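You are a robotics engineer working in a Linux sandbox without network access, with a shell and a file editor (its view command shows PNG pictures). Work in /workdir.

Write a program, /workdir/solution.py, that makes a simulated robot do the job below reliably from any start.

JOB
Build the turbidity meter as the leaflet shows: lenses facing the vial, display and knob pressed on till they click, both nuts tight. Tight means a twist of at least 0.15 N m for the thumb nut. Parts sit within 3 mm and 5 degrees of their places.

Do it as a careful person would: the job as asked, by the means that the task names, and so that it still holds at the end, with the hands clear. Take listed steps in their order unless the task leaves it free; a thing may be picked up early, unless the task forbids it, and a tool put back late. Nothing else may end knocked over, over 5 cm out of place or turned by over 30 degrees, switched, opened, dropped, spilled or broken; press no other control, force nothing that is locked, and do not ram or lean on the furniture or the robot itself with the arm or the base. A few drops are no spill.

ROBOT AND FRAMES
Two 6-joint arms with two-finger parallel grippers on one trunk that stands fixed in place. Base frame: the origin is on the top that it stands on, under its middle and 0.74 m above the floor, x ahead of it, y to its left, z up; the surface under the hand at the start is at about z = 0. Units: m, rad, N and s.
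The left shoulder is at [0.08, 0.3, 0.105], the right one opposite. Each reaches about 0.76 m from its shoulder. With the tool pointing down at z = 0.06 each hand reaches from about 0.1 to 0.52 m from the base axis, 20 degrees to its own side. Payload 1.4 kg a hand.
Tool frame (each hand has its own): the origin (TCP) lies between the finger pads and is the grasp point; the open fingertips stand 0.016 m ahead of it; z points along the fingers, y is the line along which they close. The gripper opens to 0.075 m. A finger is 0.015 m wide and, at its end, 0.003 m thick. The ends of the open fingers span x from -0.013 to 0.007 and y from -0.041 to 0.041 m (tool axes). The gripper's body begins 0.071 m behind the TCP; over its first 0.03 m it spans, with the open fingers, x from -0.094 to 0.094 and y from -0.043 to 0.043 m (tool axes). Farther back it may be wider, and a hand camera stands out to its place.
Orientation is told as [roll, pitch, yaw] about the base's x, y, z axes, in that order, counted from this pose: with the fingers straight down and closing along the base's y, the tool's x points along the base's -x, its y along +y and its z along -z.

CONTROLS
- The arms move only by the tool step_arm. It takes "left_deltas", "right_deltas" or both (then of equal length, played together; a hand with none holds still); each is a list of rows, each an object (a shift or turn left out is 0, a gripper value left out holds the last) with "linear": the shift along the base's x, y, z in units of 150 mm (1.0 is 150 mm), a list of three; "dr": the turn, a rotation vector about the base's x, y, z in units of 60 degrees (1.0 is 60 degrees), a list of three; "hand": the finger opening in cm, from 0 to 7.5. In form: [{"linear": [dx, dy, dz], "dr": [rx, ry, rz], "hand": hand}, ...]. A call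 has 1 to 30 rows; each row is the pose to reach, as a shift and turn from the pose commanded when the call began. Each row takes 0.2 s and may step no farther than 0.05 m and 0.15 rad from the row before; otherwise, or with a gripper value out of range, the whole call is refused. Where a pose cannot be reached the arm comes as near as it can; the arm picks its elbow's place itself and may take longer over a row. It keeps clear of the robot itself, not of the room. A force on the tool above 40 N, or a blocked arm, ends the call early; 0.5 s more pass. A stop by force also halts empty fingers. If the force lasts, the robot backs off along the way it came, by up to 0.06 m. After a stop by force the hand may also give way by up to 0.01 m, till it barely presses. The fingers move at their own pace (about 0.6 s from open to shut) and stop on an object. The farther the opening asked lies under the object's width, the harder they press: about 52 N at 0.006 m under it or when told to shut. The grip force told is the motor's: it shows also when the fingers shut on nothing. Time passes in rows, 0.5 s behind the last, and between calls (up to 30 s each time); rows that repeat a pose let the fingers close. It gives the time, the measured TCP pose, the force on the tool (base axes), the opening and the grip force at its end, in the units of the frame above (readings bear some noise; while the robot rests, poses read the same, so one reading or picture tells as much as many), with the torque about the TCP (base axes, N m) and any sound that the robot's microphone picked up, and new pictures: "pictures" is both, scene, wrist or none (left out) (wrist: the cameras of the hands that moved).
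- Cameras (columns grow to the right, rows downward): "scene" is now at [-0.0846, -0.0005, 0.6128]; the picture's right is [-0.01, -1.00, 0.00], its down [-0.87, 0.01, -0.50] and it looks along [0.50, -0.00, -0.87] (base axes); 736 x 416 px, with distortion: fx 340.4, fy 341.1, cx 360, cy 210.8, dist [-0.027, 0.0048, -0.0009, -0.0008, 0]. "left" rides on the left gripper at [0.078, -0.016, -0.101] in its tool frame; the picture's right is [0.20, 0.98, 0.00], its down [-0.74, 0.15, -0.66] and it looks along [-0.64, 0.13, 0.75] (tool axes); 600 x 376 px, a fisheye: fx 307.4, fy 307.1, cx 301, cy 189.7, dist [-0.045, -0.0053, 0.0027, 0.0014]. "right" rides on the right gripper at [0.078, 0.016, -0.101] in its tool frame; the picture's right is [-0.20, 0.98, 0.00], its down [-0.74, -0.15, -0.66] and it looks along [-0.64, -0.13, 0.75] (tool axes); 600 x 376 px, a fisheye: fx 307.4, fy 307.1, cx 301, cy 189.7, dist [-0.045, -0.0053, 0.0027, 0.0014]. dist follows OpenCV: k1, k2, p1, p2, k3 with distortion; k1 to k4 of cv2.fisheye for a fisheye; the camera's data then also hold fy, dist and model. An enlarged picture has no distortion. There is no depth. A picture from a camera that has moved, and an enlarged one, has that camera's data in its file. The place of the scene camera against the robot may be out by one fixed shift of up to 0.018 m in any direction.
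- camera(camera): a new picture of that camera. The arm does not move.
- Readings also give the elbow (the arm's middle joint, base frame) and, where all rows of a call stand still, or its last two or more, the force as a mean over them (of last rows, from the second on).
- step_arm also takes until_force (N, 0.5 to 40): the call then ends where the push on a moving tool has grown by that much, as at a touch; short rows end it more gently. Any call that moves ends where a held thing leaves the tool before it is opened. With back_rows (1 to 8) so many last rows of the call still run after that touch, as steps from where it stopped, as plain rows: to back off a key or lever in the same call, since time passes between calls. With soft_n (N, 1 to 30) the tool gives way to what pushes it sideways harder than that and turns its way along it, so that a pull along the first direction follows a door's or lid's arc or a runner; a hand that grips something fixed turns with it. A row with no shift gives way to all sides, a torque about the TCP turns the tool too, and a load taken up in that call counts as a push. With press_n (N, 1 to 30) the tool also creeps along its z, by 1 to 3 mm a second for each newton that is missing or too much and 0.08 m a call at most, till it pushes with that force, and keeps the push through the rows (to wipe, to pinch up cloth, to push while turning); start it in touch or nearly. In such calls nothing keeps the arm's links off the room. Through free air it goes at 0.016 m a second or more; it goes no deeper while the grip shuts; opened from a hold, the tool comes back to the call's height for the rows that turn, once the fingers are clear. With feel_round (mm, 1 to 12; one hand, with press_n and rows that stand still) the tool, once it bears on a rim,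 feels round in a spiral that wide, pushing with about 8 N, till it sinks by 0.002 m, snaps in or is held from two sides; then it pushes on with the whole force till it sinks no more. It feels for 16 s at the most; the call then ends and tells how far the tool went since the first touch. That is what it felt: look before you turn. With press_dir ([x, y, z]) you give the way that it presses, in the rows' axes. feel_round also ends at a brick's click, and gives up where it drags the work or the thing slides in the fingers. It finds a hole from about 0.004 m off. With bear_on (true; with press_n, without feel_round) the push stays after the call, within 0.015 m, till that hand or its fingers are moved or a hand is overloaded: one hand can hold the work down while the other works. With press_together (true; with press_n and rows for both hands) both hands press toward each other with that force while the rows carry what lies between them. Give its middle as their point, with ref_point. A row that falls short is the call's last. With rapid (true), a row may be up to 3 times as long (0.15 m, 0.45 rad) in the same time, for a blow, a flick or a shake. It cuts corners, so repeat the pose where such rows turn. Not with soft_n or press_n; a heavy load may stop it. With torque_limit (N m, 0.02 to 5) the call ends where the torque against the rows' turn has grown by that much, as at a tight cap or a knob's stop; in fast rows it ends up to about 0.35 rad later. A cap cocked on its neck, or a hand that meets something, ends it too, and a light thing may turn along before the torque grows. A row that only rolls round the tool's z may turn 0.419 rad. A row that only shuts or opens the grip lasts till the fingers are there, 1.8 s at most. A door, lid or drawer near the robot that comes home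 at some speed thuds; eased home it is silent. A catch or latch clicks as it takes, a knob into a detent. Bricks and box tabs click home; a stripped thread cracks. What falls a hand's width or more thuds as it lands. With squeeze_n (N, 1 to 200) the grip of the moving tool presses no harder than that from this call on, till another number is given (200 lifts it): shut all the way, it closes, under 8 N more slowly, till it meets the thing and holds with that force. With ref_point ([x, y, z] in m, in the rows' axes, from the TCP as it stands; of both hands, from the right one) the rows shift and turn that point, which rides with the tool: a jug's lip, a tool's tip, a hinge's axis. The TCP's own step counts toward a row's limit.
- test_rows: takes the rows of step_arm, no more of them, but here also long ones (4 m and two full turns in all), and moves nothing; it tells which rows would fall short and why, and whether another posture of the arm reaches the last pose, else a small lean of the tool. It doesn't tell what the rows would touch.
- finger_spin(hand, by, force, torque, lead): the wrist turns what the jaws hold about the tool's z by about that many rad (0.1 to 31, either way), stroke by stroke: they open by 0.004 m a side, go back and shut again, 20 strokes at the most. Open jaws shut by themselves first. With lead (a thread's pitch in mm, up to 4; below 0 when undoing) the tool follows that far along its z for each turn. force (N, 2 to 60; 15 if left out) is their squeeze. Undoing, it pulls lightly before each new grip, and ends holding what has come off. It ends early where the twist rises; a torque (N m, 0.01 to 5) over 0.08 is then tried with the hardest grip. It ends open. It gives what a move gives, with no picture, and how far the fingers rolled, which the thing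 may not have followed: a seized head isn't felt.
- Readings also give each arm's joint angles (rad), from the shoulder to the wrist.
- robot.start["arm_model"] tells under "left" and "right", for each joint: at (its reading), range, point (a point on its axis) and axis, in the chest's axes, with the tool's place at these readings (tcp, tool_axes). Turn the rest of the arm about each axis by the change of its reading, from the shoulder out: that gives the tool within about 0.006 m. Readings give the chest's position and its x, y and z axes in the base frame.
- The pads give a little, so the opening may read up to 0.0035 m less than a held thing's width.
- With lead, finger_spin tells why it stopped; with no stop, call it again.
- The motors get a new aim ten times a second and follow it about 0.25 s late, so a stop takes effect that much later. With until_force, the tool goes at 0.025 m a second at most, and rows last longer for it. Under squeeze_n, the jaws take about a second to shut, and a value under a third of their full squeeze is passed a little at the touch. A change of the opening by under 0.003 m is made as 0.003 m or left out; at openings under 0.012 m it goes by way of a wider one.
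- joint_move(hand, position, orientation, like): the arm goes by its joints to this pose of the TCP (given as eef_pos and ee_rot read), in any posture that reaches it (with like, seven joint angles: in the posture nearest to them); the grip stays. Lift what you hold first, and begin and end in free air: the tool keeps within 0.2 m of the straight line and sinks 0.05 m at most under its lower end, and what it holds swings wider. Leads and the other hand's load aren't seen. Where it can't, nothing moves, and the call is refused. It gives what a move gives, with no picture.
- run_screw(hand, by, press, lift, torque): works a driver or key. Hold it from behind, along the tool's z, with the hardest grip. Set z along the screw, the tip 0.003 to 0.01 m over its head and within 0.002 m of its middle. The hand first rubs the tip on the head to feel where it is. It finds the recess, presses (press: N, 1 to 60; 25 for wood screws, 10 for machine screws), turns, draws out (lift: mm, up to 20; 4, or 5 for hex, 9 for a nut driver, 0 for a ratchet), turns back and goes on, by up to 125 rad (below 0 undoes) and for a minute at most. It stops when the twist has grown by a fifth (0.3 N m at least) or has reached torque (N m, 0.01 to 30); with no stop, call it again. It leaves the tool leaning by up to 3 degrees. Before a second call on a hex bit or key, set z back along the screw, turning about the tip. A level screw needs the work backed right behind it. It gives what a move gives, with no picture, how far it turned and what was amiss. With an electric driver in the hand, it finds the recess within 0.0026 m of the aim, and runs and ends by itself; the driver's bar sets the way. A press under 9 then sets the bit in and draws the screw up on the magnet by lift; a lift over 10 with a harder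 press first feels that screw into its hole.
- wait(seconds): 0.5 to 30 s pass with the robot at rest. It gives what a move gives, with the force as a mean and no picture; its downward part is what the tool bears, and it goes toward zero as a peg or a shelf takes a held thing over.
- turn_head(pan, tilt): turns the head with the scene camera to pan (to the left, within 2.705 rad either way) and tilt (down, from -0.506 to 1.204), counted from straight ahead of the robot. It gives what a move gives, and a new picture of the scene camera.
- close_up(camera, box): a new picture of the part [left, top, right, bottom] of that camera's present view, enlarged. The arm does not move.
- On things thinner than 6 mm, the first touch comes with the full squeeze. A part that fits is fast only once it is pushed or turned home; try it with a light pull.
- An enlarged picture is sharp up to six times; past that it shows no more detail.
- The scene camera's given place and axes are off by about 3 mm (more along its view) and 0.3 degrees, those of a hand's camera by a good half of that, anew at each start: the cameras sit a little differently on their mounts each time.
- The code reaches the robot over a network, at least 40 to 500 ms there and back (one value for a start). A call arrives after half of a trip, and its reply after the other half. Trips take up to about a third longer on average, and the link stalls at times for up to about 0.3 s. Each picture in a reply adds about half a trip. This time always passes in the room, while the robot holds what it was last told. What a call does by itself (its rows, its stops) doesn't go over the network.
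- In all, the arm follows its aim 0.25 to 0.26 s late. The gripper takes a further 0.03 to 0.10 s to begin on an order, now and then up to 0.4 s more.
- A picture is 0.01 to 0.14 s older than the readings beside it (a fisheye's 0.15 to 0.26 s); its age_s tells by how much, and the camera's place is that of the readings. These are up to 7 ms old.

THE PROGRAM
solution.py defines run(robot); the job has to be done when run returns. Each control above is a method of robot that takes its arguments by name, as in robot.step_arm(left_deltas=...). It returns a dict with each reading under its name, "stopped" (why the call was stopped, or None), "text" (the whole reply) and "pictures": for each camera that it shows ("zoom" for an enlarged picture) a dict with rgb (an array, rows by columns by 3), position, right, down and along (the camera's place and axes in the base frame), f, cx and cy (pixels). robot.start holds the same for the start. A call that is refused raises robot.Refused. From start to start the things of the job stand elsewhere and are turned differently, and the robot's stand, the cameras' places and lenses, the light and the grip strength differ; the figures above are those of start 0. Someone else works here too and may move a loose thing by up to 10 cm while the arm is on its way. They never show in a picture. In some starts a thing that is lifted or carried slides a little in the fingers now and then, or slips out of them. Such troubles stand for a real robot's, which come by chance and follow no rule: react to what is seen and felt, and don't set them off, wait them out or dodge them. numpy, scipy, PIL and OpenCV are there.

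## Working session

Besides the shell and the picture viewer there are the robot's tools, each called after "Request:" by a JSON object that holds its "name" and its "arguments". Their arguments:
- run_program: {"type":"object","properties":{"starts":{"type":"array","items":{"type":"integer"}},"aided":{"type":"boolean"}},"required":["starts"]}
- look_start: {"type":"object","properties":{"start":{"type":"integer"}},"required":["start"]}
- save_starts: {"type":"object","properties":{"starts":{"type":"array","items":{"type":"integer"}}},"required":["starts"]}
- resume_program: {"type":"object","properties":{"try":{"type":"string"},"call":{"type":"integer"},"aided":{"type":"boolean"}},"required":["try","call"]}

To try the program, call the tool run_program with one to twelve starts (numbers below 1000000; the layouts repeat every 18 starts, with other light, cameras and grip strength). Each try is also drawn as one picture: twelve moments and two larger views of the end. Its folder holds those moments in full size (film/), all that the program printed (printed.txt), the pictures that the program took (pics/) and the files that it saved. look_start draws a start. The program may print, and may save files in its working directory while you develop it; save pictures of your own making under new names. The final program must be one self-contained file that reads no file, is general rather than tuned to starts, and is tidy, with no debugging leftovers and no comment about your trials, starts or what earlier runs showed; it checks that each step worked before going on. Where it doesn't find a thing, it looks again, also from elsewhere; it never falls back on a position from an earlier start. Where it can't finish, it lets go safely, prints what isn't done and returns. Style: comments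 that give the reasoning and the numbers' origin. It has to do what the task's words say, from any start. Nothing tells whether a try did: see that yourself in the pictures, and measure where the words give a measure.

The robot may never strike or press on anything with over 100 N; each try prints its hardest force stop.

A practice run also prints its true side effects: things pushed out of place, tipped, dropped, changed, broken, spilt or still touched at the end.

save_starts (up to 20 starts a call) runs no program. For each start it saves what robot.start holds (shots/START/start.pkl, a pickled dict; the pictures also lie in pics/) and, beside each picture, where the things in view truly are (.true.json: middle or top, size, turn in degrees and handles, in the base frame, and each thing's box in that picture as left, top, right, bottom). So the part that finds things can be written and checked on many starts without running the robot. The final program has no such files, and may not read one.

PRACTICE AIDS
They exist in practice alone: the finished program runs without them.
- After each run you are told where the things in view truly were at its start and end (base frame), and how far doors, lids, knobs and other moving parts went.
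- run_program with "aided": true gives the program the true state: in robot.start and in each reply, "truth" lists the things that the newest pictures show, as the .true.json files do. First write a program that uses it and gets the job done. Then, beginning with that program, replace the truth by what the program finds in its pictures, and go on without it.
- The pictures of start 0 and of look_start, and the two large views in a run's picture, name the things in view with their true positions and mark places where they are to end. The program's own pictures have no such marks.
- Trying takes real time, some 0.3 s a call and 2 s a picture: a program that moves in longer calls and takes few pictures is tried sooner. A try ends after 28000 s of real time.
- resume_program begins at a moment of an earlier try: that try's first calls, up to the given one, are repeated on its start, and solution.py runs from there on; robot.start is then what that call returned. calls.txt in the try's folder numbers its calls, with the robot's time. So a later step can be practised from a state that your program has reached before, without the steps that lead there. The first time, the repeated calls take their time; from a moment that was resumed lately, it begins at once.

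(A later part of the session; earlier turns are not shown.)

```bash
cd /workdir; for s in 3 7; do echo "--- $s"; tail -n 40 runs/012_start$s/log.txt | grep -vE "TRUTH" | cut -c1-210 | tail -n 22; done
```

```text
--- 3
   fit21 block q=0.80 n=260 d [ 0.05  0.   -0.08 -0.02  0.04 -0.03] sd [0.14 0.09 0.17 0.28 0.2  0.13] 0.1s
#46 t=73 step l n=6 [164.6 -32.4  47.7] F [-0.3  0.6  2.1] Tz -0.02 w 45.2 55.2  
  DIP 8 [-2.25  0.28  5.26 -0.09  0.52 -0.26] depth 4.5
#47 t=75 step l n=8 [165.  -33.5  47.6] F [-0.5 -0.6  2.9] Tz 0.02 w 45.2 55.0  
  DIP 9 [-3.4  -0.19  5.14 -0.08  0.61 -0.14] depth 4.5
#48 t=78 step l n=8 [166.5 -33.6  47.7] F [-0.7  0.5  3.4] Tz 0.03 w 45.2 54.7  
  DIP 10 [-3.4  -1.64  5.33 -0.06  0.47 -0.13] depth 4.5
#49 t=80 step l n=8 [165.9 -31.4  47.6] F [-0.2 -3.6  5.3] Tz 0.03 w 45.2 55.4  
  DIP 11 [-1.16 -0.82  5.43  0.16  0.05 -0.12] depth 4.5
Traceback (most recent call last):
  File "solution.py", line 1514, in run
    fit_in(b,move); break
    ~~~~~~^^^^^^^^
  File "solution.py", line 1482, in fit_in
    try: b.enter(move)
         ~~~~~~~^^^^^^
  File "solution.py", line 1386, in enter
    raise Trouble(f'the {move.thing.kind} does not go in')
<run_path>.Trouble: the block does not go in

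#50 t=86 step l n=30 [339.4 415.7 194.2] F [2.5 1.7 0.7] Tz -0.02 w 45.2 54.5  
#51 t=91 step l n=20 [ 27.2 543.2 199.6] F [0.2 0.2 0.4] Tz -0.03 w 45.2 54.6  
--- 7
   fit62 beam q=0.95 n=199 d [ 0.34 -0.08 -0.66  0.   -0.28  0.01] sd [0.33 0.11 0.61 0.21 0.33 0.42] 0.1s
#116 t=140 step l n=6 [292.1 207.7  62.4] F [-0.6 -0.1  3.6] Tz 0.01 w 18.8 58.1  
  DIP 8 [ 1.14  2.8  16.06  0.49 -0.43 -0.01] depth 16
#117 t=142 step l n=8 [291.8 207.8  62.5] F [ 0.3 -1.   2.7] Tz -0.04 w 18.8 57.6  
  DIP 9 [ 1.04  2.44 16.19  0.36 -0.43 -0.02] depth 16
#118 t=144 step l n=8 [289.2 208.4  59.4] F [1.4 0.6 1.4] Tz -0.04 w 18.8 57.9  
  DIP 10 [ 0.36 -0.21 13.14  0.16 -0.27 -0.14] depth 16
#119 t=146 step l n=8 [289.6 207.7  59.7] F [-0.5 -0.4  0. ] Tz -0.02 w 18.8 58.6  
  DIP 11 [ 1.08  0.2  13.5   0.2  -0.26 -0.02] depth 16
Traceback (most recent call last):
  File "solution.py", line 1514, in run
    fit_in(b,move); break
    ~~~~~~^^^^^^^^
  File "solution.py", line 1482, in fit_in
    try: b.enter(move)
         ~~~~~~~^^^^^^
  File "solution.py", line 1386, in enter
    raise Trouble(f'the {move.thing.kind} does not go in')
<run_path>.Trouble: the beam does not go in

#120 t=153 step l n=30 [156.6 530.3 201. ] F [0.3 2.2 2.3] Tz -0.05 w 18.8 58.4  
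#121 t=155 step l n=9 [ 28.  546.1 198. ] F [-0.6  0.   1.1] Tz -0.04 w 18.8 58.3  
```

```bash
cd /workdir && for s in 5 12; do echo "--- $s"; grep -E "=====|OVER|DIP|SEATED|TRUTH|REFIND|Trouble|TEXT" runs/012_start$s/log.txt | sed 's/\[0\.[0-9]*, [-0-9.]*, [0-9.]*\] in chassis//' | cut -c1-200 | head -150 | awk '/===== cover/{exit} {print}'; done
```

```text
--- 5
===== block left width 58 pitch 0 cost 6.5 spot
===== block right width 46 pitch 0 cost 1.4 
  OVER above [ 2.74  0.98 22.74  0.37  0.63  0.39]
  DIP 0 [-1.04 -0.3   4.79 -0.05  0.4  -0.44] depth 4.5
  DIP 1 [-1.65 -0.89  4.92 -0.06  0.37 -0.43] depth 4.5
  DIP 2 [-0.24 -0.9   4.83 -0.07  0.29 -0.26] depth 4.5
  DIP 3 [-0.74 -0.49  5.05 -0.08  0.27 -0.37] depth 4.5
  DIP 4 [-0.74  0.53  0.15 -0.12 -0.31  0.03] depth 4.5
  OVER down [-0.8   0.57  0.16 -0.12 -0.2  -0.08]
   SEATED block [-0.51  0.32 -0.27  0.29  0.4   0.18] 0.75
   TRUTH block  [-48.8   0.3  22. ] foot 12.5 yaw 0.0 tilt 0
===== lamp left width 20 pitch 0 cost 1.4 
  OVER above [ 0.67 -0.34 29.26  0.21  0.28 -0.2 ]
  DIP 0 [ 0.33  0.69 14.32  0.04 -0.08 -0.24] depth 16
  DIP 1 [ 0.73  0.59 14.04  0.02 -0.09 -0.24] depth 16
  DIP 2 [ 1.15  0.41 12.02 -0.12 -0.17 -0.23] depth 16
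  OVER down [ 0.44  0.09  0.37 -0.26 -0.26 -0.11]
   SEATED lamp [ 0.47 -0.13  0.41  0.34 -0.7  -0.35] 0.84
   TRUTH lamp  [-69.2  -4.9  32. ] foot 15.5 yaw 89.0 tilt 0
===== beam left width 20 pitch 0 cost 1.6 
  OVER above [-0.47  0.69 31.57  0.24  0.37  0.56]
  DIP 0 [ 0.25  0.96 14.47 -0.11 -0.42  0.02] depth 16
  DIP 1 [-0.89  0.79 14.47 -0.06 -0.42  0.13] depth 16
  DIP 2 [ 0.1   1.04 14.58 -0.09 -0.34  0.13] depth 16
  DIP 3 [-0.84  3.69 15.66  0.35 -0.3   0.24] depth 16
  DIP 4 [-0.25 -1.14 12.27  0.2   0.07 -0.19] depth 16
  OVER down [ 0.48 -0.64  1.42  0.58  0.11 -0.25]
   SEATED beam [-0.21 -0.14  0.24  0.08  0.88 -0.29] 0.91
   TRUTH beam  [-26.6  -6.   32. ] foot 15.5 yaw -91.0 tilt 0
===== scatter left width 20 pitch 20 cost 7.2 spot
===== scatter left width 20 pitch 0 cost 1.3 
  OVER above [-2.83  0.79 33.63  0.2   0.37  0.32]
  DIP 0 [ 0.31  0.17 15.35  0.34  0.12 -0.22] depth 16
  DIP 1 [ 0.26 -0.09  9.71  0.17  0.14 -0.1 ] depth 16
  OVER down [-0.29  0.37  1.    0.19  0.14 -0.1 ]
   SEATED scatter [ 0.4  -0.29  0.54 -0.64 -0.3   0.14] 0.87
   TRUTH scatter  [-47.7  16.4  32. ] foot 15.5 yaw -1.0 tilt 0
===== battery right width 42 pitch 10 cost 4.0 
  OVER above [-6.18  1.93 22.51  0.57  1.51 -0.16]
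  DIP 0 [-0.23 -0.4   4.07 -0.33  0.03  0.03] depth 7.2
  OVER down [-0.28 -0.49 -0.99 -0.11 -0.08 -0.04]
   SEATED battery [-0.09 -0.06 -0.72  0.42  0.74  0.12] 0.91
   TRUTH battery  [68.1 -1.  23. ] foot 12.0 yaw 0.0 tilt 0
===== board right width 14 pitch 0 cost 2.2 
  OVER above [-1.81 -1.54 27.89 -0.01  1.34  0.1 ]
  DIP 0 [ 0.97 -0.48  4.64 -0.28 -0.28 -0.18] depth 4.5
  DIP 1 [ 0.38 -0.71  4.21 -0.34 -0.21 -0.19] depth 4.5
  DIP 2 [ 0.62 -0.84  4.01 -0.34 -0.2  -0.08] depth 4.5
  DIP 3 [-0.48 -0.11  1.5  -0.45 -0.14 -0.08] depth 4.5
  OVER down [-0.5  -0.1   1.6  -0.45 -0.13 -0.08]
   SEATED board [-0.29 -0.18  1.63  0.16  0.93 -0.1 ] 0.73
   TRUTH board  [17.3 -0.3 37. ] foot 12.5 yaw -1.0 tilt 0
===== display left width 30 pitch 10 cost 2.8 
  OVER above [-1.38  2.14 23.94 -0.29  0.63  0.09]
  DIP 0 [-0.65  1.2   6.14  0.28  0.13 -0.05] depth 7
  DIP 1 [-1.12  0.78  6.37  0.3   0.13  0.06] depth 7
  DIP 2 [-1.08  2.51  6.05  0.71  0.15  0.13] depth 7
  DIP 3 [-0.8   3.4   5.97  0.66  0.26  0.  ] depth 7
  DIP 4 [-1.34  0.51  6.37  0.28  0.26 -0.2 ] depth 7
  DIP 5 [-1.25  0.38  5.99  0.3   0.24 -0.31] depth 7
  DIP 6 [-0.09  1.07  6.29  0.37  0.25 -0.3 ] depth 7
  DIP 7 [ 0.02  1.09  5.87  0.21  0.24 -0.27] depth 7
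  DIP 8 [-0.29  0.98  7.19 -0.02  0.26  0.02] depth 7
  DIP 9 [-0.63  0.41  6.58  0.13  0.12  0.11] depth 7
  DIP 10 [0.07 0.74 7.01 0.37 0.12 0.09] depth 7
  DIP 11 [ 0.09 -1.52  6.34  0.06  0.09  0.16] depth 7
  OVER down [ 0.33 -1.13  5.9   0.2   0.07  0.07]
  OVER push 10 [ 1.1  -0.91  5.83  0.44  0.08  0.11]
   TRUTH display  [ 7.9 -1.5 45. ] foot 38.0 yaw 0.0 tilt 1
  OVER push 18 [ 0.85 -0.85  5.15  1.02  0.1   0.31]
   TRUTH display  [ 7.9 -1.5 45. ] foot 38.0 yaw 0.0 tilt 1
  OVER push 26 [ 0.55 -0.82  4.27  1.25  0.23  0.51]
   TRUTH display  [ 7.9 -1.5 45. ] foot 38.0 yaw 0.0 tilt 2
  OVER push 34 [ 0.93 -0.48  3.89  1.83  0.25  0.6 ]
   TRUTH display  [ 7.9 -1.5 45. ] foot 38.0 yaw 0.0 tilt 2
  OVER eased [0.39 0.55 6.84 1.4  0.19 0.42]
   SEATED display [-2.59 -0.66  2.44  2.05 -2.77 -0.18] 0.22
   TRUTH display  [ 15. -59.  15.] foot 8.0 yaw 14.0 tilt 90
--- 12
===== block left width 46 pitch 10 cost 4.1 
  OVER above [ 1.2  -0.04 19.67 -0.19 -0.26 -0.13]
  DIP 0 [ 0.3  -2.56  4.84 -0.53  0.19  0.16] depth 4.5
  DIP 1 [-0.12 -2.47  4.84 -0.53  0.19  0.16] depth 4.5
  DIP 2 [ 0.71 -1.9   4.88 -0.41  0.19  0.26] depth 4.5
  DIP 3 [ 0.1  -1.67  4.73 -0.75  0.1   0.2 ] depth 4.5
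  DIP 4 [-1.97  0.45  4.59  0.17 -0.03 -0.03] depth 4.5
  DIP 5 [-0.67 -0.98  3.36 -0.12 -0.07 -0.09] depth 4.5
  DIP 6 [ 0.67  0.09  0.9  -0.12 -0.    0.02] depth 4.5
  OVER down [-0.66 -0.34 -0.03 -0.23  0.   -0.24]
   SEATED block [0.33 0.17 0.43 0.27 0.11 0.1 ] 0.86
   TRUTH block  [-47.8   1.   22. ] foot 12.5 yaw 0.0 tilt 0
===== lamp right width 20 pitch 0 cost 3.2 
  OVER above [ 0.51 -0.59 27.37 -0.65  0.23 -0.19]
  DIP 0 [-0.62  1.02 14.49  0.37 -0.37  0.18] depth 16
  DIP 1 [-0.28  0.82 14.42  0.38 -0.48  0.24] depth 16
  DIP 2 [ 0.44  0.69 14.65  0.38 -0.48  0.24] depth 16
  DIP 3 [ 0.08  1.27 14.97  0.5  -0.47  0.24] depth 16
  DIP 4 [-0.98 -0.51 10.81 -0.21  0.01 -0.07] depth 16
  OVER down [-0.01  0.21  0.16 -0.13  0.01 -0.12]
   SEATED lamp [-0.25  0.    1.47 -0.71 -0.78 -0.11] 0.87
   TRUTH lamp  [-69.5  -4.9  32. ] foot 15.5 yaw 90.0 tilt 0
===== beam left width 20 pitch 10 cost 4.0 
  OVER above [ 2.88 -2.97 30.65  0.29  0.63  0.21]
  DIP 0 [ 0.41 -0.78 14.57 -0.18 -0.38 -0.23] depth 16
  DIP 1 [ 0.5  -0.21 12.79 -0.08 -0.27 -0.21] depth 16
  OVER down [ 0.5  -0.57  0.2  -0.22 -0.4  -0.23]
   SEATED beam [-0.7  -0.38  0.22 -0.17  0.86 -0.49] 0.93
   TRUTH beam  [-28.   -6.1  32. ] foot 15.5 yaw -91.0 tilt 0
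===== scatter left width 8.1 pitch 0 cost 5.0 
  OVER above [ 2.39 -1.91 31.98 -0.52 -0.52  0.74]
  DIP 0 [-0.9  -0.45 10.64  0.12  0.02 -0.16] depth 16
  OVER down [-1.03 -0.18  0.58  0.09 -0.07 -0.17]
   SEATED scatter [-0.99  0.59  1.29  1.21  0.09  1.66] 0.78
   TRUTH scatter  [-48.8  14.9  32. ] foot 15.5 yaw 0.0 tilt 0
===== battery left width 42 pitch 0 cost 1.5 
  OVER above [ 1.4   0.59 22.95  0.55 -1.16  0.1 ]
  DIP 0 [ 1.14  0.48  1.93  0.23 -0.22 -0.08] depth 7.2
  OVER down [ 1.05  0.19 -1.04  0.1  -0.33 -0.13]
   SEATED battery [ 0.97  0.35 -0.82  0.45 -0.81 -0.23] 0.89
   TRUTH battery  [68.   0.1 23. ] foot 12.0 yaw 180.0 tilt 0
===== board right width 14 pitch 0 cost 1.6 
  OVER above [ 3.18  2.03 20.81 -1.   -1.05 -0.07]
  DIP 0 [ 0.91  0.42  1.85  0.23 -0.4   0.04] depth 4.5
  DIP 1 [ 0.75  0.6   2.6   0.39 -0.39  0.04] depth 4.5
  DIP 2 [ 1.21  0.33  2.96  0.42 -0.38 -0.02] depth 4.5
  DIP 3 [ 0.61  0.71  2.6   0.46 -0.37  0.03] depth 4.5
  DIP 4 [ 0.78  0.77  3.67  0.16 -0.29 -0.05] depth 4.5
  DIP 5 [ 0.87  0.31  3.42  0.2  -0.28 -0.05] depth 4.5
  DIP 6 [ 2.14  1.04  5.18  0.36 -0.39 -0.05] depth 4.5
  DIP 7 [ 1.79  1.43  4.89  0.39 -0.27 -0.05] depth 4.5
  DIP 8 [ 0.54  1.21  1.54  0.05 -0.41 -0.  ] depth 4.5
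  DIP 9 [ 0.62  1.1   1.49  0.08 -0.46 -0.11] depth 4.5
  OVER down [ 0.97  0.9   1.33  0.12 -0.46 -0.1 ]
   SEATED board [ 0.89 -0.02  0.33 -0.89 -0.53 -0.38] 0.77
   TRUTH board  [18.   0.8 37. ] foot 12.5 yaw 0.0 tilt 0
===== display right width 30 pitch 0 cost 4.4 spot
===== display left width 30 pitch 0 cost 0.4 
  OVER above [-2.43 -2.17 24.6   0.03  0.86  0.26]
  DIP 0 [ 0.43  0.02  5.65 -0.29 -0.12 -0.15] depth 7
  DIP 1 [ 0.55  0.01  5.68 -0.28 -0.12 -0.15] depth 7
  DIP 2 [ 0.87 -0.48  5.81 -0.27 -0.23 -0.16] depth 7
  DIP 3 [ 0.8  -0.43  5.54 -0.27 -0.24 -0.16] depth 7
  DIP 4 [ 0.95  0.08  6.77 -0.09 -0.25  0.35] depth 7
  DIP 5 [ 0.85 -1.89  5.38 -0.3  -0.35  0.22] depth 7
  DIP 6 [ 1.9  -1.48  5.95 -0.23 -0.34  0.32] depth 7
  DIP 7 [ 0.81 -0.14  6.43 -0.04 -0.24  0.2 ] depth 7
  DIP 8 [-0.2   0.02  6.85 -0.24 -0.27  0.15] depth 7
  DIP 9 [-0.54 -0.05  6.99 -0.12 -0.28  0.14] depth 7
  DIP 10 [ 0.38 -1.94  6.99 -0.23 -0.38  0.24] depth 7
  DIP 11 [ 1.58 -2.47  6.61 -0.33 -0.36  0.23] depth 7
  OVER down [ 1.07 -2.23  5.92 -0.44 -0.41  0.1 ]
  OVER push 10 [ 1.21 -2.36  5.61 -0.73 -0.5   0.09]
   TRUTH display  [ 8.6 -2.6 45. ] foot 38.0 yaw 0.0 tilt 1
  OVER push 18 [ 1.32 -2.57  5.04 -1.7  -0.73  0.18]
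   TRUTH display  [ 9.6 -2.9 45. ] foot 38.0 yaw 0.0 tilt 2
  OVER push 26 [ 1.43 -3.06  4.73 -1.94 -1.06  0.16]
   TRUTH display  [ 9.3 -3.9 45. ] foot 38.0 yaw 0.0 tilt 2
  OVER push 34 [ 1.28 -3.15  3.52 -2.24 -1.45  0.13]
   TRUTH display  [ 9.3 -3.9 45. ] foot 38.0 yaw 0.0 tilt 3
  OVER eased [ 0.83  1.42  6.49 -0.59 -0.55  0.17]
   SEATED display [ 0.26  0.42  7.49 -3.17 -0.88  0.01] 0.91
   TRUTH display  [ 7.6  0.8 47. ] foot 40.0 yaw 0.0 tilt 3
```

```bash
cd /workdir && for s in 5 12; do echo "--- $s"; awk '/===== cover/{f=1} f' runs/012_start$s/log.txt | grep -E "=====|OVER|DIP|SEATED|TRUTH|REFIND|Trouble|TEXT|fing" | sed 's/\[0\.[0-9]*, [-0-9.]*, [0-9.]*\] in chassis//' | cut -c1-260 | head -90; done
```

```text
--- 5
===== cover left width 60 pitch 0 cost 0.3 
  OVER above [ 0.55  0.86 57.47  0.31 -0.08 -0.09]
  OVER on studs [-0.65 -0.8  23.49  0.54  0.04  0.02]
  OVER dip [ 0.12 -0.28 14.01  0.6   0.11 -0.09]
  OVER dip [ 0.   -0.27 13.53  0.6   0.11 -0.09]
  OVER dip [ 0.83 -0.1  13.39  0.49  0.05 -0.09]
  OVER dip [-0.03  0.68 12.51  0.49  0.05  0.03]
  OVER down [ 0.9  -0.38  0.47  0.49  0.06 -0.08]
   SEATED cover [ 0.45  0.47 -0.08  0.64 -0.01 -0.  ] 0.74
   TRUTH cover  [-0.2 -1.  35. ] foot 12.0 yaw 0.0 tilt 0
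===== nut left width 23.5 pitch 0 cost 0.0 
  OVER above [ 1.37 -0.14 28.09 -0.87  0.16  0.1 ]
  OVER dip [-0.71 -0.11  9.36 -0.17 -0.04  0.15]
   TRUTH nut  [90.6 -0.3 67. ] foot 58.0 yaw 99.0 tilt 0
   TRUTH nut  [-166.2  193.3    9. ] foot 0.0 yaw -172.0 tilt 0
  OVER dip2 [-0.16 -0.13  7.86 -0.15 -0.04  0.15]
#458 t=599 fing l n=0 [ 85.3 -13.9 120.1] F [-0.8 -0.9  0.8] Tz -0.02 w 0.0 28.8 {'by': 20, 'torque': 0.25, 'lead': 1.0} the grip shut on nothing
      TEXT fingers rolled: 0.995 | strokes: 2 | stopped: the grip shut on nothing
      KEYS {'strokes': 2, 'fingers rolled': 0.995}
  OVER spun [ -1.05  -1.32  42.25  -0.17  -0.27 -49.96]
   TRUTH chassis  [ 0.  0. 32.] foot 0.0 yaw 0.0 tilt 0
   TRUTH nut  [91.6 -0.5 66. ] foot 57.0 yaw 42.0 tilt 0
   TRUTH nut  [-165.2  193.1    9. ] foot 0.0 yaw -172.0 tilt 0
#461 t=601 fing l n=0 [ 85.3 -13.9 120.1] F [ 0.3 -1.   0. ] Tz 0.0 w 0.0 28.8 {'by': 20, 'torque': 0.25, 'lead': 1.0} the jaws are shut, and hold nothing
      TEXT fingers rolled: 0.0 | strokes: 0 | stopped: the jaws are shut, and hold nothing
  OVER spun [ -1.05  -1.32  42.25  -0.17  -0.26 -49.96]
   TRUTH chassis  [ 0.  0. 32.] foot 0.0 yaw 0.0 tilt 0
   TRUTH nut  [91.6 -0.5 66. ] foot 57.0 yaw 42.0 tilt 0
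   TRUTH nut  [-165.2  193.1    9. ] foot 0.0 yaw -172.0 tilt 0
#464 t=604 fing l n=0 [ 85.3 -13.9 120.1] F [0.3 0.4 0.8] Tz -0.02 w 0.0 29.3 {'by': 20, 'torque': 0.25, 'lead': 1.0} the jaws are shut, and hold nothing
      TEXT fingers rolled: 0.0 | strokes: 0 | stopped: the jaws are shut, and hold nothing
  OVER spun [ -1.05  -1.32  42.25  -0.16  -0.26 -49.96]
   TRUTH chassis  [ 0.  0. 32.] foot 0.0 yaw 0.0 tilt 0
   TRUTH nut  [91.6 -0.5 66. ] foot 57.0 yaw 42.0 tilt 0
   TRUTH nut  [-165.2  193.1    9. ] foot 0.0 yaw -172.0 tilt 0
#467 t=606 fing l n=0 [ 85.3 -13.9 120.1] F [ 0.7 -0.2  0.7] Tz -0.01 w 0.0 28.7 {'by': 20, 'torque': 0.25, 'lead': 1.0} the jaws are shut, and hold nothing
      TEXT fingers rolled: 0.0 | strokes: 0 | stopped: the jaws are shut, and hold nothing
  OVER spun [ -1.05  -1.32  42.25  -0.16  -0.26 -49.96]
   TRUTH chassis  [ 0.  0. 32.] foot 0.0 yaw 0.0 tilt 0
   TRUTH nut  [91.6 -0.5 66. ] foot 57.0 yaw 42.0 tilt 0
   TRUTH nut  [-165.2  193.1    9. ] foot 0.0 yaw -172.0 tilt 0
#470 t=608 fing l n=0 [ 85.3 -13.9 120.1] F [-0.1 -1.2  0.7] Tz -0.05 w 0.0 29.0 {'by': 20, 'torque': 0.25, 'lead': 1.0} the jaws are shut, and hold nothing
      TEXT fingers rolled: 0.0 | strokes: 0 | stopped: the jaws are shut, and hold nothing
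  OVER spun [ -1.05  -1.33  42.26  -0.16  -0.26 -49.96]
   TRUTH chassis  [ 0.  0. 32.] foot 0.0 yaw 0.0 tilt 0
   TRUTH nut  [91.6 -0.5 66. ] foot 57.0 yaw 42.0 tilt 0
   TRUTH nut  [-165.2  193.1    9. ] foot 0.0 yaw -172.0 tilt 0
#473 t=610 fing l n=0 [ 85.3 -13.9 120.1] F [-0.8  0.4 -0.1] Tz -0.02 w 0.0 29.1 {'by': 20, 'torque': 0.25, 'lead': 1.0} the jaws are shut, and hold nothing
      TEXT fingers rolled: 0.0 | strokes: 0 | stopped: the jaws are shut, and hold nothing
  OVER spun [ -1.05  -1.33  42.26  -0.15  -0.26 -49.96]
   TRUTH chassis  [ 0.  0. 32.] foot 0.0 yaw 0.0 tilt 0
   TRUTH nut  [91.6 -0.5 66. ] foot 57.0 yaw 42.0 tilt 0
   TRUTH nut  [-165.2  193.1    9. ] foot 0.0 yaw -172.0 tilt 0
   SEATED nut [-1.88 -0.33  9.07  0.27 -0.33  0.  ] 0.67
   TRUTH nut  [91.6 -0.5 66. ] foot 57.0 yaw 42.0 tilt 0
   TRUTH nut  [-165.2  193.1    9. ] foot 0.0 yaw -172.0 tilt 0
===== nut right width 23.5 pitch 0 cost 0.2 
  OVER above [-1.27  2.03 28.63  0.58 -0.47 -0.1 ]
  OVER dip [ 0.3  -0.54  9.74  0.09 -0.32  0.04]
   TRUTH nut  [91.6 -0.5 66. ] foot 57.0 yaw 42.0 tilt 0
   TRUTH nut  [-90.6   0.3  68. ] foot 59.0 yaw -158.0 tilt 1
  OVER dip2 [ 0.86  0.01  7.72  0.2  -0.18  0.05]
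#513 t=718 fing r n=0 [276.3  45.   89.5] F [ 0.  -2.1 -0.6] Tz 0.04 w 74.9 0.1 {'by': 20, 'torque': 0.25, 'lead': 1.0} 
      TEXT fingers rolled: 1.693 | strokes: 3
      KEYS {'strokes': 3, 'fingers rolled': 1.693}
  OVER spun [ -1.76  -2.91   7.78  -1.24  -1.13 -58.84]
   TRUTH chassis  [ 0.  0. 32.] foot 0.0 yaw 0.0 tilt 0
   TRUTH nut  [91.6 -0.5 66. ] foot 57.0 yaw 43.0 tilt 0
   TRUTH nut  [-90.6   0.3  66. ] foot 57.0 yaw 107.0 tilt 0
#516 t=782 fing r n=0 [273.8  48.2  84.4] F [0.2 0.6 0.8] Tz -0.02 w 75.1 0.1 {'by': 20, 'torque': 0.25, 'lead': 1.0} 
      TEXT fingers rolled: 1.937 | strokes: 2
  OVER spun [ -0.03  -6.16   3.14  -1.2   -0.24 -46.84]
   TRUTH chassis  [-0.  0. 32.] foot 0.0 yaw 0.0 tilt 0
   TRUTH nut  [90.8  0.7 66. ] foot 57.0 yaw 43.0 tilt 0
   TRUTH nut  [-90.6   0.3  65. ] foot 56.0 yaw 0.0 tilt 0
#519 t=859 fing r n=0 [276.4  45.1  83.3] F [ 0.4 -0.8 -0.1] Tz -0.01 w 75.1 0.0 {'by': 20, 'torque': 0.25, 'lead': 1.0} 
      TEXT fingers rolled: 3.159 | strokes: 4
  OVER spun [ -1.6   -2.49   2.41  -0.59  -0.57 -43.72]
   TRUTH chassis  [-0.  0. 32.] foot 0.0 yaw 0.0 tilt 0
   TRUTH nut  [90.8  0.7 66. ] foot 57.0 yaw 43.0 tilt 0
   TRUTH nut  [-90.8  -0.7  65. ] foot 56.0 yaw -180.0 tilt 0
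#522 t=923 fing r n=0 [276.7  47.7  85.5] F [-1.2 -1.8 -0.3] Tz 0.01 w 75.1 0.0 {'by': 20, 'torque': 0.25, 'lead': 1.0} 
      TEXT fingers rolled: 0.663 | strokes: 2
  OVER spun [ -2.94  -5.49   3.74  -1.65  -0.53 -59.54]
   TRUTH chassis  [-0. -0. 32.] foot 0.0 yaw 0.0 tilt 0
   TRUTH nut  [90.8 -0.9 66. ] foot 57.0 yaw 42.0 tilt 0
   TRUTH nut  [-90.8   0.9  65. ] foot 56.0 yaw 142.0 tilt 0
#525 t=988 fing r n=0 [275.   51.6  87.7] F [ 0.4 -0.4  0.5] Tz 0.02 w 74.5 0.1 {'by': 20, 'torque': 0.25, 'lead': 1.0} 
      TEXT fingers rolled: 2.985 | strokes: 3
  OVER spun [ -2.38  -9.34   5.84  -1.48   0.06 -62.71]
--- 12
===== cover right width 60 pitch 10 cost 2.6 
  OVER above [ 0.49  0.38 56.43 -0.15 -0.01  0.03]
  OVER on studs [-0.37 -0.11 21.35 -0.18  0.11  0.02]
  OVER dip [ 0.23  0.19 12.28  0.05 -0.07 -0.06]
  OVER down [ 0.49 -0.08  0.51  0.11 -0.2  -0.05]
   SEATED cover [ 0.22 -0.14 -0.07 -0.49 -0.01  0.05] 0.71
   TRUTH cover  [-1.   0.3 35. ] foot 12.0 yaw 0.0 tilt 0
===== nut right width 23.5 pitch 0 cost 0.1 
  OVER above [ 0.82  0.13 28.76 -0.59  0.31 -0.6 ]
  OVER dip [ 0.4   0.84  7.89  0.05 -0.39  0.28]
   TRUTH nut  [-90.8   0.6  66. ] foot 57.0 yaw 102.0 tilt 0
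  OVER dip2 [ 0.33  0.98  7.84  0.09 -0.44  0.39]
#378 t=582 fing r n=0 [155.8  40.5  80.6] F [0.  1.1 0.4] Tz 0.02 w 74.9 0.1 {'by': 20, 'torque': 0.25, 'lead': 1.0} 
      TEXT fingers rolled: 14.137 | strokes: 6
      KEYS {'fingers rolled': 14.137, 'strokes': 6}
  OVER spun [  5.51   2.56  -1.45  -0.09   1.44 -85.88]
   TRUTH chassis  [ 0.  0. 32.] foot 0.0 yaw 0.0 tilt 0
   TRUTH nut  [-90.8   0.6  64. ] foot 55.0 yaw 30.0 tilt 0
#381 t=669 fing r n=0 [155.   41.5  71.2] F [0.  0.2 0.4] Tz 0.0 w 74.9 0.2 {'by': 20, 'torque': 0.25, 'lead': 1.0} 
      TEXT fingers rolled: 15.708 | strokes: 6
  OVER spun [  5.21   3.77 -10.86   0.36   1.19 -82.39]
   TRUTH chassis  [ 0.  0. 32.] foot 0.0 yaw 0.0 tilt 0
   TRUTH nut  [-90.8   0.6  61. ] foot 52.0 yaw -146.0 tilt 0
#384 t=741 fing r n=0 [155.7  38.4  72. ] F [-0.1  0.  -0.2] Tz 0.0 w 74.5 0.1 {'by': 20, 'torque': 0.25, 'lead': 1.0} 
      TEXT fingers rolled: 3.77 | strokes: 5
  OVER spun [  5.05   0.79  -9.92   0.85   1.32 -81.99]
   TRUTH chassis  [ 0.  0. 32.] foot 0.0 yaw 0.0 tilt 0
   TRUTH nut  [-91.1  -0.4  61. ] foot 52.0 yaw 3.0 tilt 0
#387 t=822 fing r n=0 [154.8  40.5  73. ] F [ 0.2  1.1 -0.5] Tz 0.02 w 74.9 0.1 {'by': 20, 'torque': 0.25, 'lead': 1.0} 
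      TEXT fingers rolled: 3.142 | strokes: 3
  OVER spun [  4.9    3.21  -8.97   1.19   0.93 -79.13]
   TRUTH chassis  [ 0.  0. 32.] foot 0.0 yaw 0.0 tilt 0
   TRUTH nut  [-91.1  -0.4  60. ] foot 51.0 yaw -174.0 tilt 0
#390 t=889 fing r n=0 [156.9  42.3  74. ] F [ 0.   0.2 -0.3] Tz -0.04 w 74.9 0.0 {'by': 20, 'torque': 0.25, 'lead': 1.0} the twist at the wrist rose to the torque asked for
      TEXT fingers rolled: 2.985 | strokes: 3 | stopped: the twist at the wrist rose to the torque asked for
  OVER spun [  6.3    5.41  -8.45   1.92  -0.66 -34.47]
   TRUTH chassis  [ 0. -0. 32.] foot 0.0 yaw 0.0 tilt 0
   TRUTH nut  [-90.1   0.9  60. ] foot 51.0 yaw 81.0 tilt 0
   SEATED nut [-0.62  0.4   1.56  0.43 -0.38  0.03] 0.72
   TRUTH nut  [-90.1   0.9  60. ] foot 51.0 yaw 81.0 tilt 0
   TRUTH nut  [ 158.1 -419.4    9. ] foot 0.0 yaw -165.0 tilt 0
===== nut right width 23.5 pitch 10 cost 4.9 spot
===== nut left width 23.5 pitch 0 cost 0.0 
  OVER above [-2.88 -4.09 27.31  0.56  0.4  -0.4 ]
  OVER dip [ 1.15 -0.63 13.78 -0.84 -0.52 -0.15]
   TRUTH nut  [-90.1   0.9  60. ] foot 51.0 yaw 81.0 tilt 0
   TRUTH nut  [94.6 -0.2 73. ] foot 64.0 yaw -58.0 tilt 1
  OVER dip2 [ 1.12 -0.62 13.73 -0.97 -0.66 -0.21]
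#443 t=1026 fing l n=0 [326.6  91.3  82.1] F [0.  1.1 0.4] Tz -0.01 w 74.9 0.1 {'by': 20, 'torque': 0.25, 'lead': 1.0} 
      TEXT fingers rolled: 2.374 | strokes: 4
      KEYS {'fingers rolled': 2.374, 'strokes': 4}
  OVER spun [ -0.72  -1.52   4.15  -0.65  -1.73 -99.21]
   TRUTH chassis  [ 0. -0. 32.] foot 0.0 yaw 0.0 tilt 0
   TRUTH nut  [-90.1   0.9  60. ] foot 51.0 yaw 82.0 tilt 0
   TRUTH nut  [91.4 -0.3 66. ] foot 57.0 yaw 170.0 tilt 0
#446 t=1109 fing l n=0 [327.   91.6  79.1] F [ 1.5 -0.5 -0.1] Tz 0.0 w 74.5 0.0 {'by': 20, 'torque': 0.25, 'lead': 1.0} 
      TEXT fingers rolled: 6.126 | strokes: 4
  OVER spun [  -0.26   -1.59    1.09   -1.42   -2.26 -101.59]
   TRUTH chassis  [ 0. -0. 32.] foot 0.0 yaw 0.0 tilt 0
   TRUTH nut  [-90.1   0.9  60. ] foot 51.0 yaw 82.0 tilt 0
   TRUTH nut  [91.4 -0.3 65. ] foot 56.0 yaw -178.0 tilt 0
#449 t=1174 fing l n=0 [325.1  94.7  70.9] F [ 0.8 -1.1 -0.5] Tz 0.02 w 74.9 0.0 {'by': 20, 'torque': 0.25, 'lead': 1.0} 
      TEXT fingers rolled: 2.967 | strokes: 2
  OVER spun [ -1.63   1.95  -6.81  -1.58  -1.5  -90.06]
   TRUTH chassis  [ 0. -0. 32.] foot 0.0 yaw 0.0 tilt 0
   TRUTH nut  [-90.1   0.9  60. ] foot 51.0 yaw 82.0 tilt 0
   TRUTH nut  [91.4 -0.3 64. ] foot 55.0 yaw 15.0 tilt 0
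#452 t=1252 fing l n=0 [328.6  93.8  70.7] F [ 0.1 -0.5  0.1] Tz 0.01 w 74.9 0.0 {'by': 20, 'torque': 0.25, 'lead': 1.0} 
      TEXT fingers rolled: 0.646 | strokes: 3
  OVER spun [  1.35   0.39  -6.91  -0.7   -0.61 -87.52]
   TRUTH chassis  [ 0. -0. 32.] foot 0.0 yaw 0.0 tilt 0
   TRUTH nut  [-90.4  -0.1  60. ] foot 51.0 yaw 82.0 tilt 0
   TRUTH nut  [91.1 -1.2 64. ] foot 55.0 yaw -12.0 tilt 0
#455 t=1334 fing l n=0 [323.7  92.8  70.5] F [ 0.3 -0.7  0.6] Tz 0.0 w 74.5 0.0 {'by': 20, 'torque': 0.25, 'lead': 1.0} 
      TEXT fingers rolled: 3.142 | strokes: 3
  OVER spun [ -3.29   0.52  -7.2   -0.89  -2.09 -85.44]
   TRUTH chassis  [ 0. -0. 32.] foot 0.0 yaw 0.0 tilt 0
   TRUTH nut  [-90.4  -0.1  60. ] foot 51.0 yaw 82.0 tilt 0
   TRUTH nut  [91.4 -0.3 64. ] foot 55.0 yaw 172.0 tilt 0
#458 t=1401 fing l n=0 [328.3  91.6  70.5] F [ 1.2 -0.3  0.9] Tz -0.02 w 74.5 0.1 {'by': 20, 'torque': 0.25, 'lead': 1.0} 
      TEXT fingers rolled: 3.316 | strokes: 2
  OVER spun [  0.94  -1.89  -7.34  -0.93  -2.21 -93.35]
   TRUTH chassis  [ 0. -0. 32.] foot 0.0 yaw 0.0 tilt 0
   TRUTH nut  [-90.4  -0.1  60. ] foot 51.0 yaw 82.0 tilt 0
   TRUTH nut  [91.7  0.7 63. ] foot 54.0 yaw -17.0 tilt 0
   SEATED nut [-0.39 -0.24  4.98  0.3   0.17 -0.  ] 0.76
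   TRUTH nut  [-90.4  -0.1  60. ] foot 51.0 yaw 82.0 tilt 0
   TRUTH nut  [91.7  0.7 63. ] foot 54.0 yaw -17.0 tilt 0
===== vial left width 24.8 pitch 0 cost 0.7 
REFIND vial [224. 209.] [224. 209.]
```

```bash
cd /workdir && for s in 5 12; do echo "--- $s"; awk '/===== vial/{f=1} f' runs/012_start$s/log.txt | grep -E "=====|OVER|DIP|SEATED|TRUTH (vial|knob|hood)|REFIND|Trouble|TEXT|fit[0-9]* vial" | sed 's/\[0\.[0-9]*, [-0-9.]*, [0-9.]*\] in chassis//' | cut -c1-130 | awk '/DIP/{n++; if(n%3!=1) next} {print}' | head -48; done; grep -E "TRUTH chassis" runs/012_start12/log.txt | cut -c1-50 | uniq
```

```text
--- 5
===== vial left width 24.8 pitch 0 cost 0.6 
   fit218 vial q=0.42 n=220 d [ 1.05 -0.84 -0.66  0.5  -0.31  3.86] sd [0.33 0.13 0.53 0.13 0.19 2.78] 0.1s
REFIND vial [144. 128.] [144. 128.]
===== vial left width 24.8 pitch 0 cost 0.6 
   fit221 vial q=0.40 n=222 d [ 0.21 -0.9  -0.64  0.63 -0.38  3.44] sd [0.33 0.12 0.55 0.13 0.18 2.72] 0.1s
REFIND vial [144. 128.] [144. 128.]
===== vial left width 24.8 pitch 0 cost 0.6 
   fit224 vial q=0.42 n=219 d [ 0.81 -1.31 -0.35  0.57 -0.48  3.54] sd [0.33 0.13 0.55 0.13 0.19 2.7 ] 0.1s
REFIND vial [144. 128.] [144. 128.]
===== vial left width 24.8 pitch 0 cost 0.6 
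   fit227 vial q=0.40 n=222 d [ 1.12 -1.5  -0.69  0.48 -0.23  3.85] sd [0.35 0.12 0.52 0.13 0.2  2.72] 0.1s
REFIND vial [144. 128.] [144. 128.]
===== vial left width 24.8 pitch 0 cost 0.6 
   fit230 vial q=0.35 n=221 d [-0.   -1.18  0.24  0.31 -0.48  2.25] sd [0.31 0.14 0.5  0.15 0.17 2.58] 0.1s
REFIND vial [144. 128.] [144. 128.]
===== knob right width 18.5 pitch 0 cost 0.7 
  OVER above [-4.43  2.18 19.76  1.17 -0.11 -0.78]
  DIP 0 [ 1.27 -0.01  8.74 -0.33 -0.11  0.11] depth 9
  DIP 3 [-0.11 -0.12 12.23 -0.82  0.08  0.01] depth 9
  DIP 6 [ 0.48 -0.72 12.39 -0.22  0.3  -0.05] depth 9
  DIP 9 [-0.9  -0.73 11.97 -0.17  0.3  -0.11] depth 9
  OVER down [-0.94 -1.38 11.92 -0.81  0.55 -0.1 ]
  OVER push 10 [-0.84 -1.27 11.58 -1.24  0.72 -0.09]
   TRUTH knob  [36.  -3.6 70. ] foot 61.5 yaw -63.0 tilt 2
  OVER push 18 [-0.11 -1.65 10.96 -2.01  1.09 -0.02]
   TRUTH knob  [36.  -3.6 70. ] foot 61.5 yaw -63.0 tilt 2
  OVER push 26 [ 0.4  -1.89 10.64 -2.31  1.26 -0.01]
   TRUTH knob  [36.  -3.6 70. ] foot 61.5 yaw -63.0 tilt 3
  OVER push 34 [ 0.65 -1.52  9.75 -2.51  1.36  0.05]
   TRUTH knob  [36.  -3.6 70. ] foot 61.5 yaw -63.0 tilt 3
  OVER eased [-0.68 -1.54 11.88 -1.82  0.93 -0.07]
   SEATED knob [-2.19  2.41 -5.02 -0.72  0.98  0.  ] 0.2
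   TRUTH knob  [ 32.  -12.9  60. ] foot 51.5 yaw -29.0 tilt 90
===== hood left width 40 pitch 0 cost 0.0 
  OVER above [-3.37  0.29 44.54  1.01  0.58 -0.15]
  DIP 0 [-0.39  0.36 21.59  0.05  0.05 -0.01] depth 26
  OVER down [-1.21  0.61  1.19  0.46  0.12  0.11]
   SEATED hood [-0.57 -0.21 -0.74 -0.69 -0.71 -0.02] 0.73
   TRUTH hood  [-47.3  -6.3  68. ] foot 51.0 yaw -122.0 tilt 0
   TRUTH vial  [  26.2 -117.    31. ] foot 0.0 yaw 152.0 tilt 0
   TRUTH hood  [-47.3  -6.3  68. ] foot 51.0 yaw -122.0 tilt 0
   TRUTH knob  [ 32.  -12.9  60. ] foot 51.5 yaw -29.0 tilt 90
--- 12
===== vial left width 24.8 pitch 0 cost 0.7 
   fit209 vial q=0.38 n=223 d [ 0.22  1.29  0.54 -0.5  -0.01 -0.08] sd [0.23 0.09 0.49 0.14 0.15 3.59] 0.0s
REFIND vial [224. 209.] [224. 209.]
===== vial left width 24.8 pitch 0 cost 0.6 
   fit211 vial q=0.51 n=221 d [ 0.64 -0.03 -0.59  0.57 -0.37  0.11] sd [0.21 0.13 0.34 0.14 0.17 3.58] 0.0s
   fit212 vial q=0.56 n=205 d [-0.4  -0.01  0.35 -0.08 -0.07  0.  ] sd [0.18 0.11 0.29 0.14 0.18 0.7 ] 0.0s
   fit213 vial q=0.56 n=215 d [-5.59  1.79 14.87  0.02  3.05 -0.  ] sd [0.23 0.1  0.53 0.14 0.22 1.  ] 0.1s
   fit216 vial q=0.62 n=205 d [-1.1   0.97  0.35 -0.9  -0.82 -0.01] sd [0.16 0.08 0.3  0.12 0.15 0.7 ] 0.0s
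   fit217 vial q=0.51 n=64 d [  0.31   0.52  -6.12  -0.94 -23.78  -0.84] sd [0.26 0.16 0.42 0.39 0.21 0.86] 0.2s
  OVER above [ 0.87 -0.72 56.01 -0.45 -1.47  0.14]
   fit220 vial q=0.57 n=212 d [ 0.02  0.41  0.29 -0.35  0.17 -0.01] sd [0.15 0.09 0.3  0.11 0.14 0.7 ] 0.0s
   fit221 vial q=0.51 n=56 d [ -1.     0.11  -3.89  -0.92 -22.83  -0.81] sd [0.33 0.24 0.46 0.41 0.28 0.87] 0.1s
  DIP 0 [ 0.51 -0.2  37.28  0.28 -0.13  0.01] depth 43
  OVER down [ 0.35 -0.25 14.32 -0.81 -0.17  0.06]
   fit223 vial q=0.60 n=99 d [ 0.52  1.73  7.34 -2.67  0.43 -0.07] sd [0.63 0.3  0.56 0.32 0.69 1.99] 0.1s
   SEATED vial [ 1.37  0.95 -7.37  0.9  -2.55 -0.  ] 0.6
   TRUTH vial  [-47.1  -5.7  61. ] foot 30.0 yaw -136.0 tilt 3
===== knob right width 18.5 pitch 28 cost 6.3 spot
===== knob left width 18.5 pitch 0 cost 0.0 
REFIND knob [199.61 -29.51] [136. -15.]
===== knob left width 18.5 pitch 0 cost 0.0 
  OVER above [-0.16 -2.2  28.48 -1.15  0.72  0.16]
  DIP 2 [ 0.91  0.23 12.26 -0.07 -0.28 -0.08] depth 9
  OVER down [0.05 0.53 4.45 0.15 0.01 0.13]
  OVER push 10 [ 0.02  0.57  4.05 -0.09 -0.13  0.13]
   TRUTH knob  [37.9  0.3 62. ] foot 53.5 yaw -158.0 tilt 1
      TEXT heard: snap
  OVER push 18 [-0.56  0.64  2.54 -0.53 -0.37  0.13]
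   TRUTH knob  [38.3  1.2 61. ] foot 52.5 yaw -158.0 tilt 1
  OVER push 26 [-0.54  0.74  2.14 -0.87 -0.56  0.13]
   TRUTH knob  [38.3  1.2 60. ] foot 51.5 yaw -158.0 tilt 1
  OVER push 34 [-0.93  0.62  1.73 -1.63 -0.83  0.12]
   TRUTH knob  [38.3  1.2 60. ] foot 51.5 yaw -158.0 tilt 1
  OVER eased [-0.14  0.67  3.49 -0.54 -0.3   0.26]
   SEATED knob [-1.32  1.03  3.5  -0.21  0.57 -0.01] 0.82
   TRUTH knob  [37.9  0.3 61. ] foot 52.5 yaw -158.0 tilt 0
===== hood left width 40 pitch 0 cost 0.0 
  OVER above [22.15  8.51 41.66  0.6  -4.5  -0.66]
    raise Trouble('the chassis is not where it was')
<run_path>.Trouble: the chassis is not where it was
   TRUTH vial  [-47.9  -6.   60. ] foot 29.0 yaw -136.0 tilt 10
   TRUTH hood  [ 14.9 532.  182. ] foot 165.0 yaw 141.0 tilt 18
   TRUTH knob  [38.3 -0.1 61. ] foot 52.5 yaw -158.0 tilt 0
   TRUTH chassis [0.238, 0.07, 0.032] in chassis [
   TRUTH chassis [0.238, 0.069, 0.032] in chassis 
   TRUTH chassis [0.238, 0.07, 0.032] in chassis [
   TRUTH chassis [0.2, 0.045, 0.032] in chassis [ 
```

```bash
cd /workdir && awk '/===== display left/{f=1} /===== cover/{f=0} f' runs/012_start12/log.txt | grep -E "^#|fit" | cut -c1-120 | awk 'NR<22 || NR>44' | head -50
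```

```text
#260 t=357 step r n=30 [ 246.4 -479.8  195.4] F [ 0.9 -0.6  1.4] Tz -0.06 w 36.3 0.1  
#261 t=360 step r n=13 [  28.8 -544.5  200.9] F [0.2 0.1 0.6] Tz 0.02 w 36.3 0.1  
#262 t=367 step l n=30 [428.8 176.7 197.7] F [-2.8  1.1 -2.7] Tz 0.0 w 41.7 0.0  
#263 t=372 step l n=18 [230.3 -95.   58.3] F [ 0.2 -0.3  0.2] Tz -0.01 w 41.7 0.0  
   fit128 cover q=0.50 n=107 d [ 0.38 -0.26 -0.11 -0.17  0.07  0.08] sd [0.6  0.68 0.61 0.23 0.21 0.24] 0.1s
   fit129 display q=0.92 n=260 d [ 2.12 -1.73 -0.68  0.02  0.   -0.12] sd [0.27 0.12 0.54 0.29 0.28 0.38] 0.0s
   fit130 nut q=0.00 n=0 d [0. 0. 0. 0. 0. 0.] sd [1.2  1.62 1.4  0.3  0.29 3.01] 0.0s
#265 t=373 step l n=3 [228.1 -93.3  37.2] F [ 0.2 -1.1 -0.1] Tz 0.01 w 41.7 0.2  
#266 t=374 step l n=2 [227.6 -94.   38.7] F [ 0.  -0.3  0.5] Tz 0.0 w 41.7 0.1  
#267 t=376 step l n=2 [227.9 -93.8  39.6] F [-1.6  3.9 -0.3] Tz 0.0 w 41.7 0.1  
   fit131 display q=0.95 n=260 d [ 0.09  1.1  -0.5   0.01  0.03 -0.11] sd [0.15 0.07 0.24 0.26 0.22 0.18] 0.0s
#269 t=377 step l n=3 [227.8 -95.2  28. ] F [-0.3 -0.5  0.5] Tz -0.02 w 41.7 0.1  
#270 t=378 step l n=1 [227.9 -95.1  27.2] F [ 0.5 -0.4  0.3] Tz 0.0 w 29.3 54.0 {'squeeze_n': 200} 
#271 t=379 step l n=2 [227.5 -94.   35.1] F [ 0.   0.1 -1. ] Tz -0.02 w 29.3 54.1  
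   fit132 display q=0.90 n=260 d [-0.53  0.1  -0.84  0.   -0.12 -0.07] sd [0.17 0.09 0.21 0.36 0.29 0.21] 0.0s
   fit133 display q=0.90 n=260 d [-0.44  0.07 -1.    0.03 -0.11 -0.07] sd [0.19 0.1  0.24 0.41 0.32 0.22] 0.1s
#273 t=385 step l n=22 [244.1  63.1  80.4] F [ 0.7 -0.3  1.6] Tz -0.01 w 29.3 54.2  
   fit134 group q=0.69 n=282 d [ 1.45 -1.2  -0.86  0.34  0.15 -0.22] sd [0.16 0.06 0.22 0.11 0.13 0.06] 0.2s
   fit135 board q=0.77 n=260 d [-0.1  -0.03 -0.22 -0.01 -0.05  0.4 ] sd [0.12 0.04 0.21 0.08 0.09 0.13] 0.0s
   fit136 display q=0.86 n=260 d [ 0.07 -0.   -0.22 -0.04 -0.04 -0.02] sd [0.18 0.09 0.22 0.36 0.31 0.21] 0.0s
   fit137 display q=0.86 n=260 d [ 0.13 -0.01 -0.29 -0.06  0.   -0.02] sd [0.22 0.1  0.26 0.42 0.35 0.22] 0.2s
   fit149 display q=0.84 n=260 d [ 0.   -0.02 -0.    0.06 -0.01  0.03] sd [0.21 0.11 0.26 0.43 0.35 0.23] 0.2s
#294 t=411 step l n=6 [245.3  64.9  62.4] F [ 0.2 -1.   0.7] Tz 0.0 w 29.3 53.5  
#295 t=413 step l n=8 [245.   64.7  62.5] F [-0.1 -0.5  1.7] Tz 0.01 w 29.3 53.5  
#296 t=415 step l n=8 [246.4  63.2  62.5] F [ 0.2 -0.6 -0.3] Tz -0.02 w 29.3 53.7  
#297 t=418 step l n=8 [247.7  63.1  62.1] F [-0.5 -0.2  0.7] Tz 0.0 w 29.3 54.4  
#298 t=419 step l n=2 [247.1  63.2  61.4] F [ 1.1 -0.7  5.2] Tz 0.01 w 29.3 53.6  
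#299 t=420 step l n=3 [247.2  63.2  61.1] F [-0.1 -0.7  8.8] Tz 0.01 w 29.3 54.2  
#301 t=422 step l n=4 [247.2  63.3  60.6] F [-1.8  0.4 13.6] Tz 0.01 w 29.3 54.1  
#303 t=423 step l n=4 [247.3  62.9  60.3] F [-2.8  1.  19.5] Tz 0.01 w 29.3 53.7  
#305 t=425 step l n=4 [247.   62.8  59.1] F [-5.1  1.6 24.4] Tz -0.02 w 29.3 54.2  
#307 t=427 step l n=6 [245.7  66.7  61.8] F [-1.4  1.5  2.5] Tz 0.0 w 29.3 54.2  
#308 t=428 step l n=1 [246.   65.6  61.9] F [-0.5  1.  -0.1] Tz -0.04 w 36.3 0.0  
#309 t=429 step l n=4 [246.6  65.5  84.3] F [ 0.9 -1.6  0.4] Tz -0.01 w 36.3 0.1  
   fit150 group q=0.60 n=228 d [ 0.18 -0.69 -0.04  0.1   0.06 -0.11] sd [0.3  0.16 0.41 0.22 0.22 0.13] 0.2s
   fit151 display q=0.91 n=260 d [ 0.28 -0.28 -7.5  -3.16  0.91 -0.01] sd [0.19 0.13 0.27 0.56 0.34 0.21] 0.1s
#314 t=438 step l n=30 [246.5 484.4 198.6] F [1.5 1.6 2. ] Tz -0.04 w 36.3 0.1  
#315 t=442 step l n=16 [ 29.3 545.1 199.2] F [0.  0.7 0.4] Tz 0.0 w 36.3 0.0  
```

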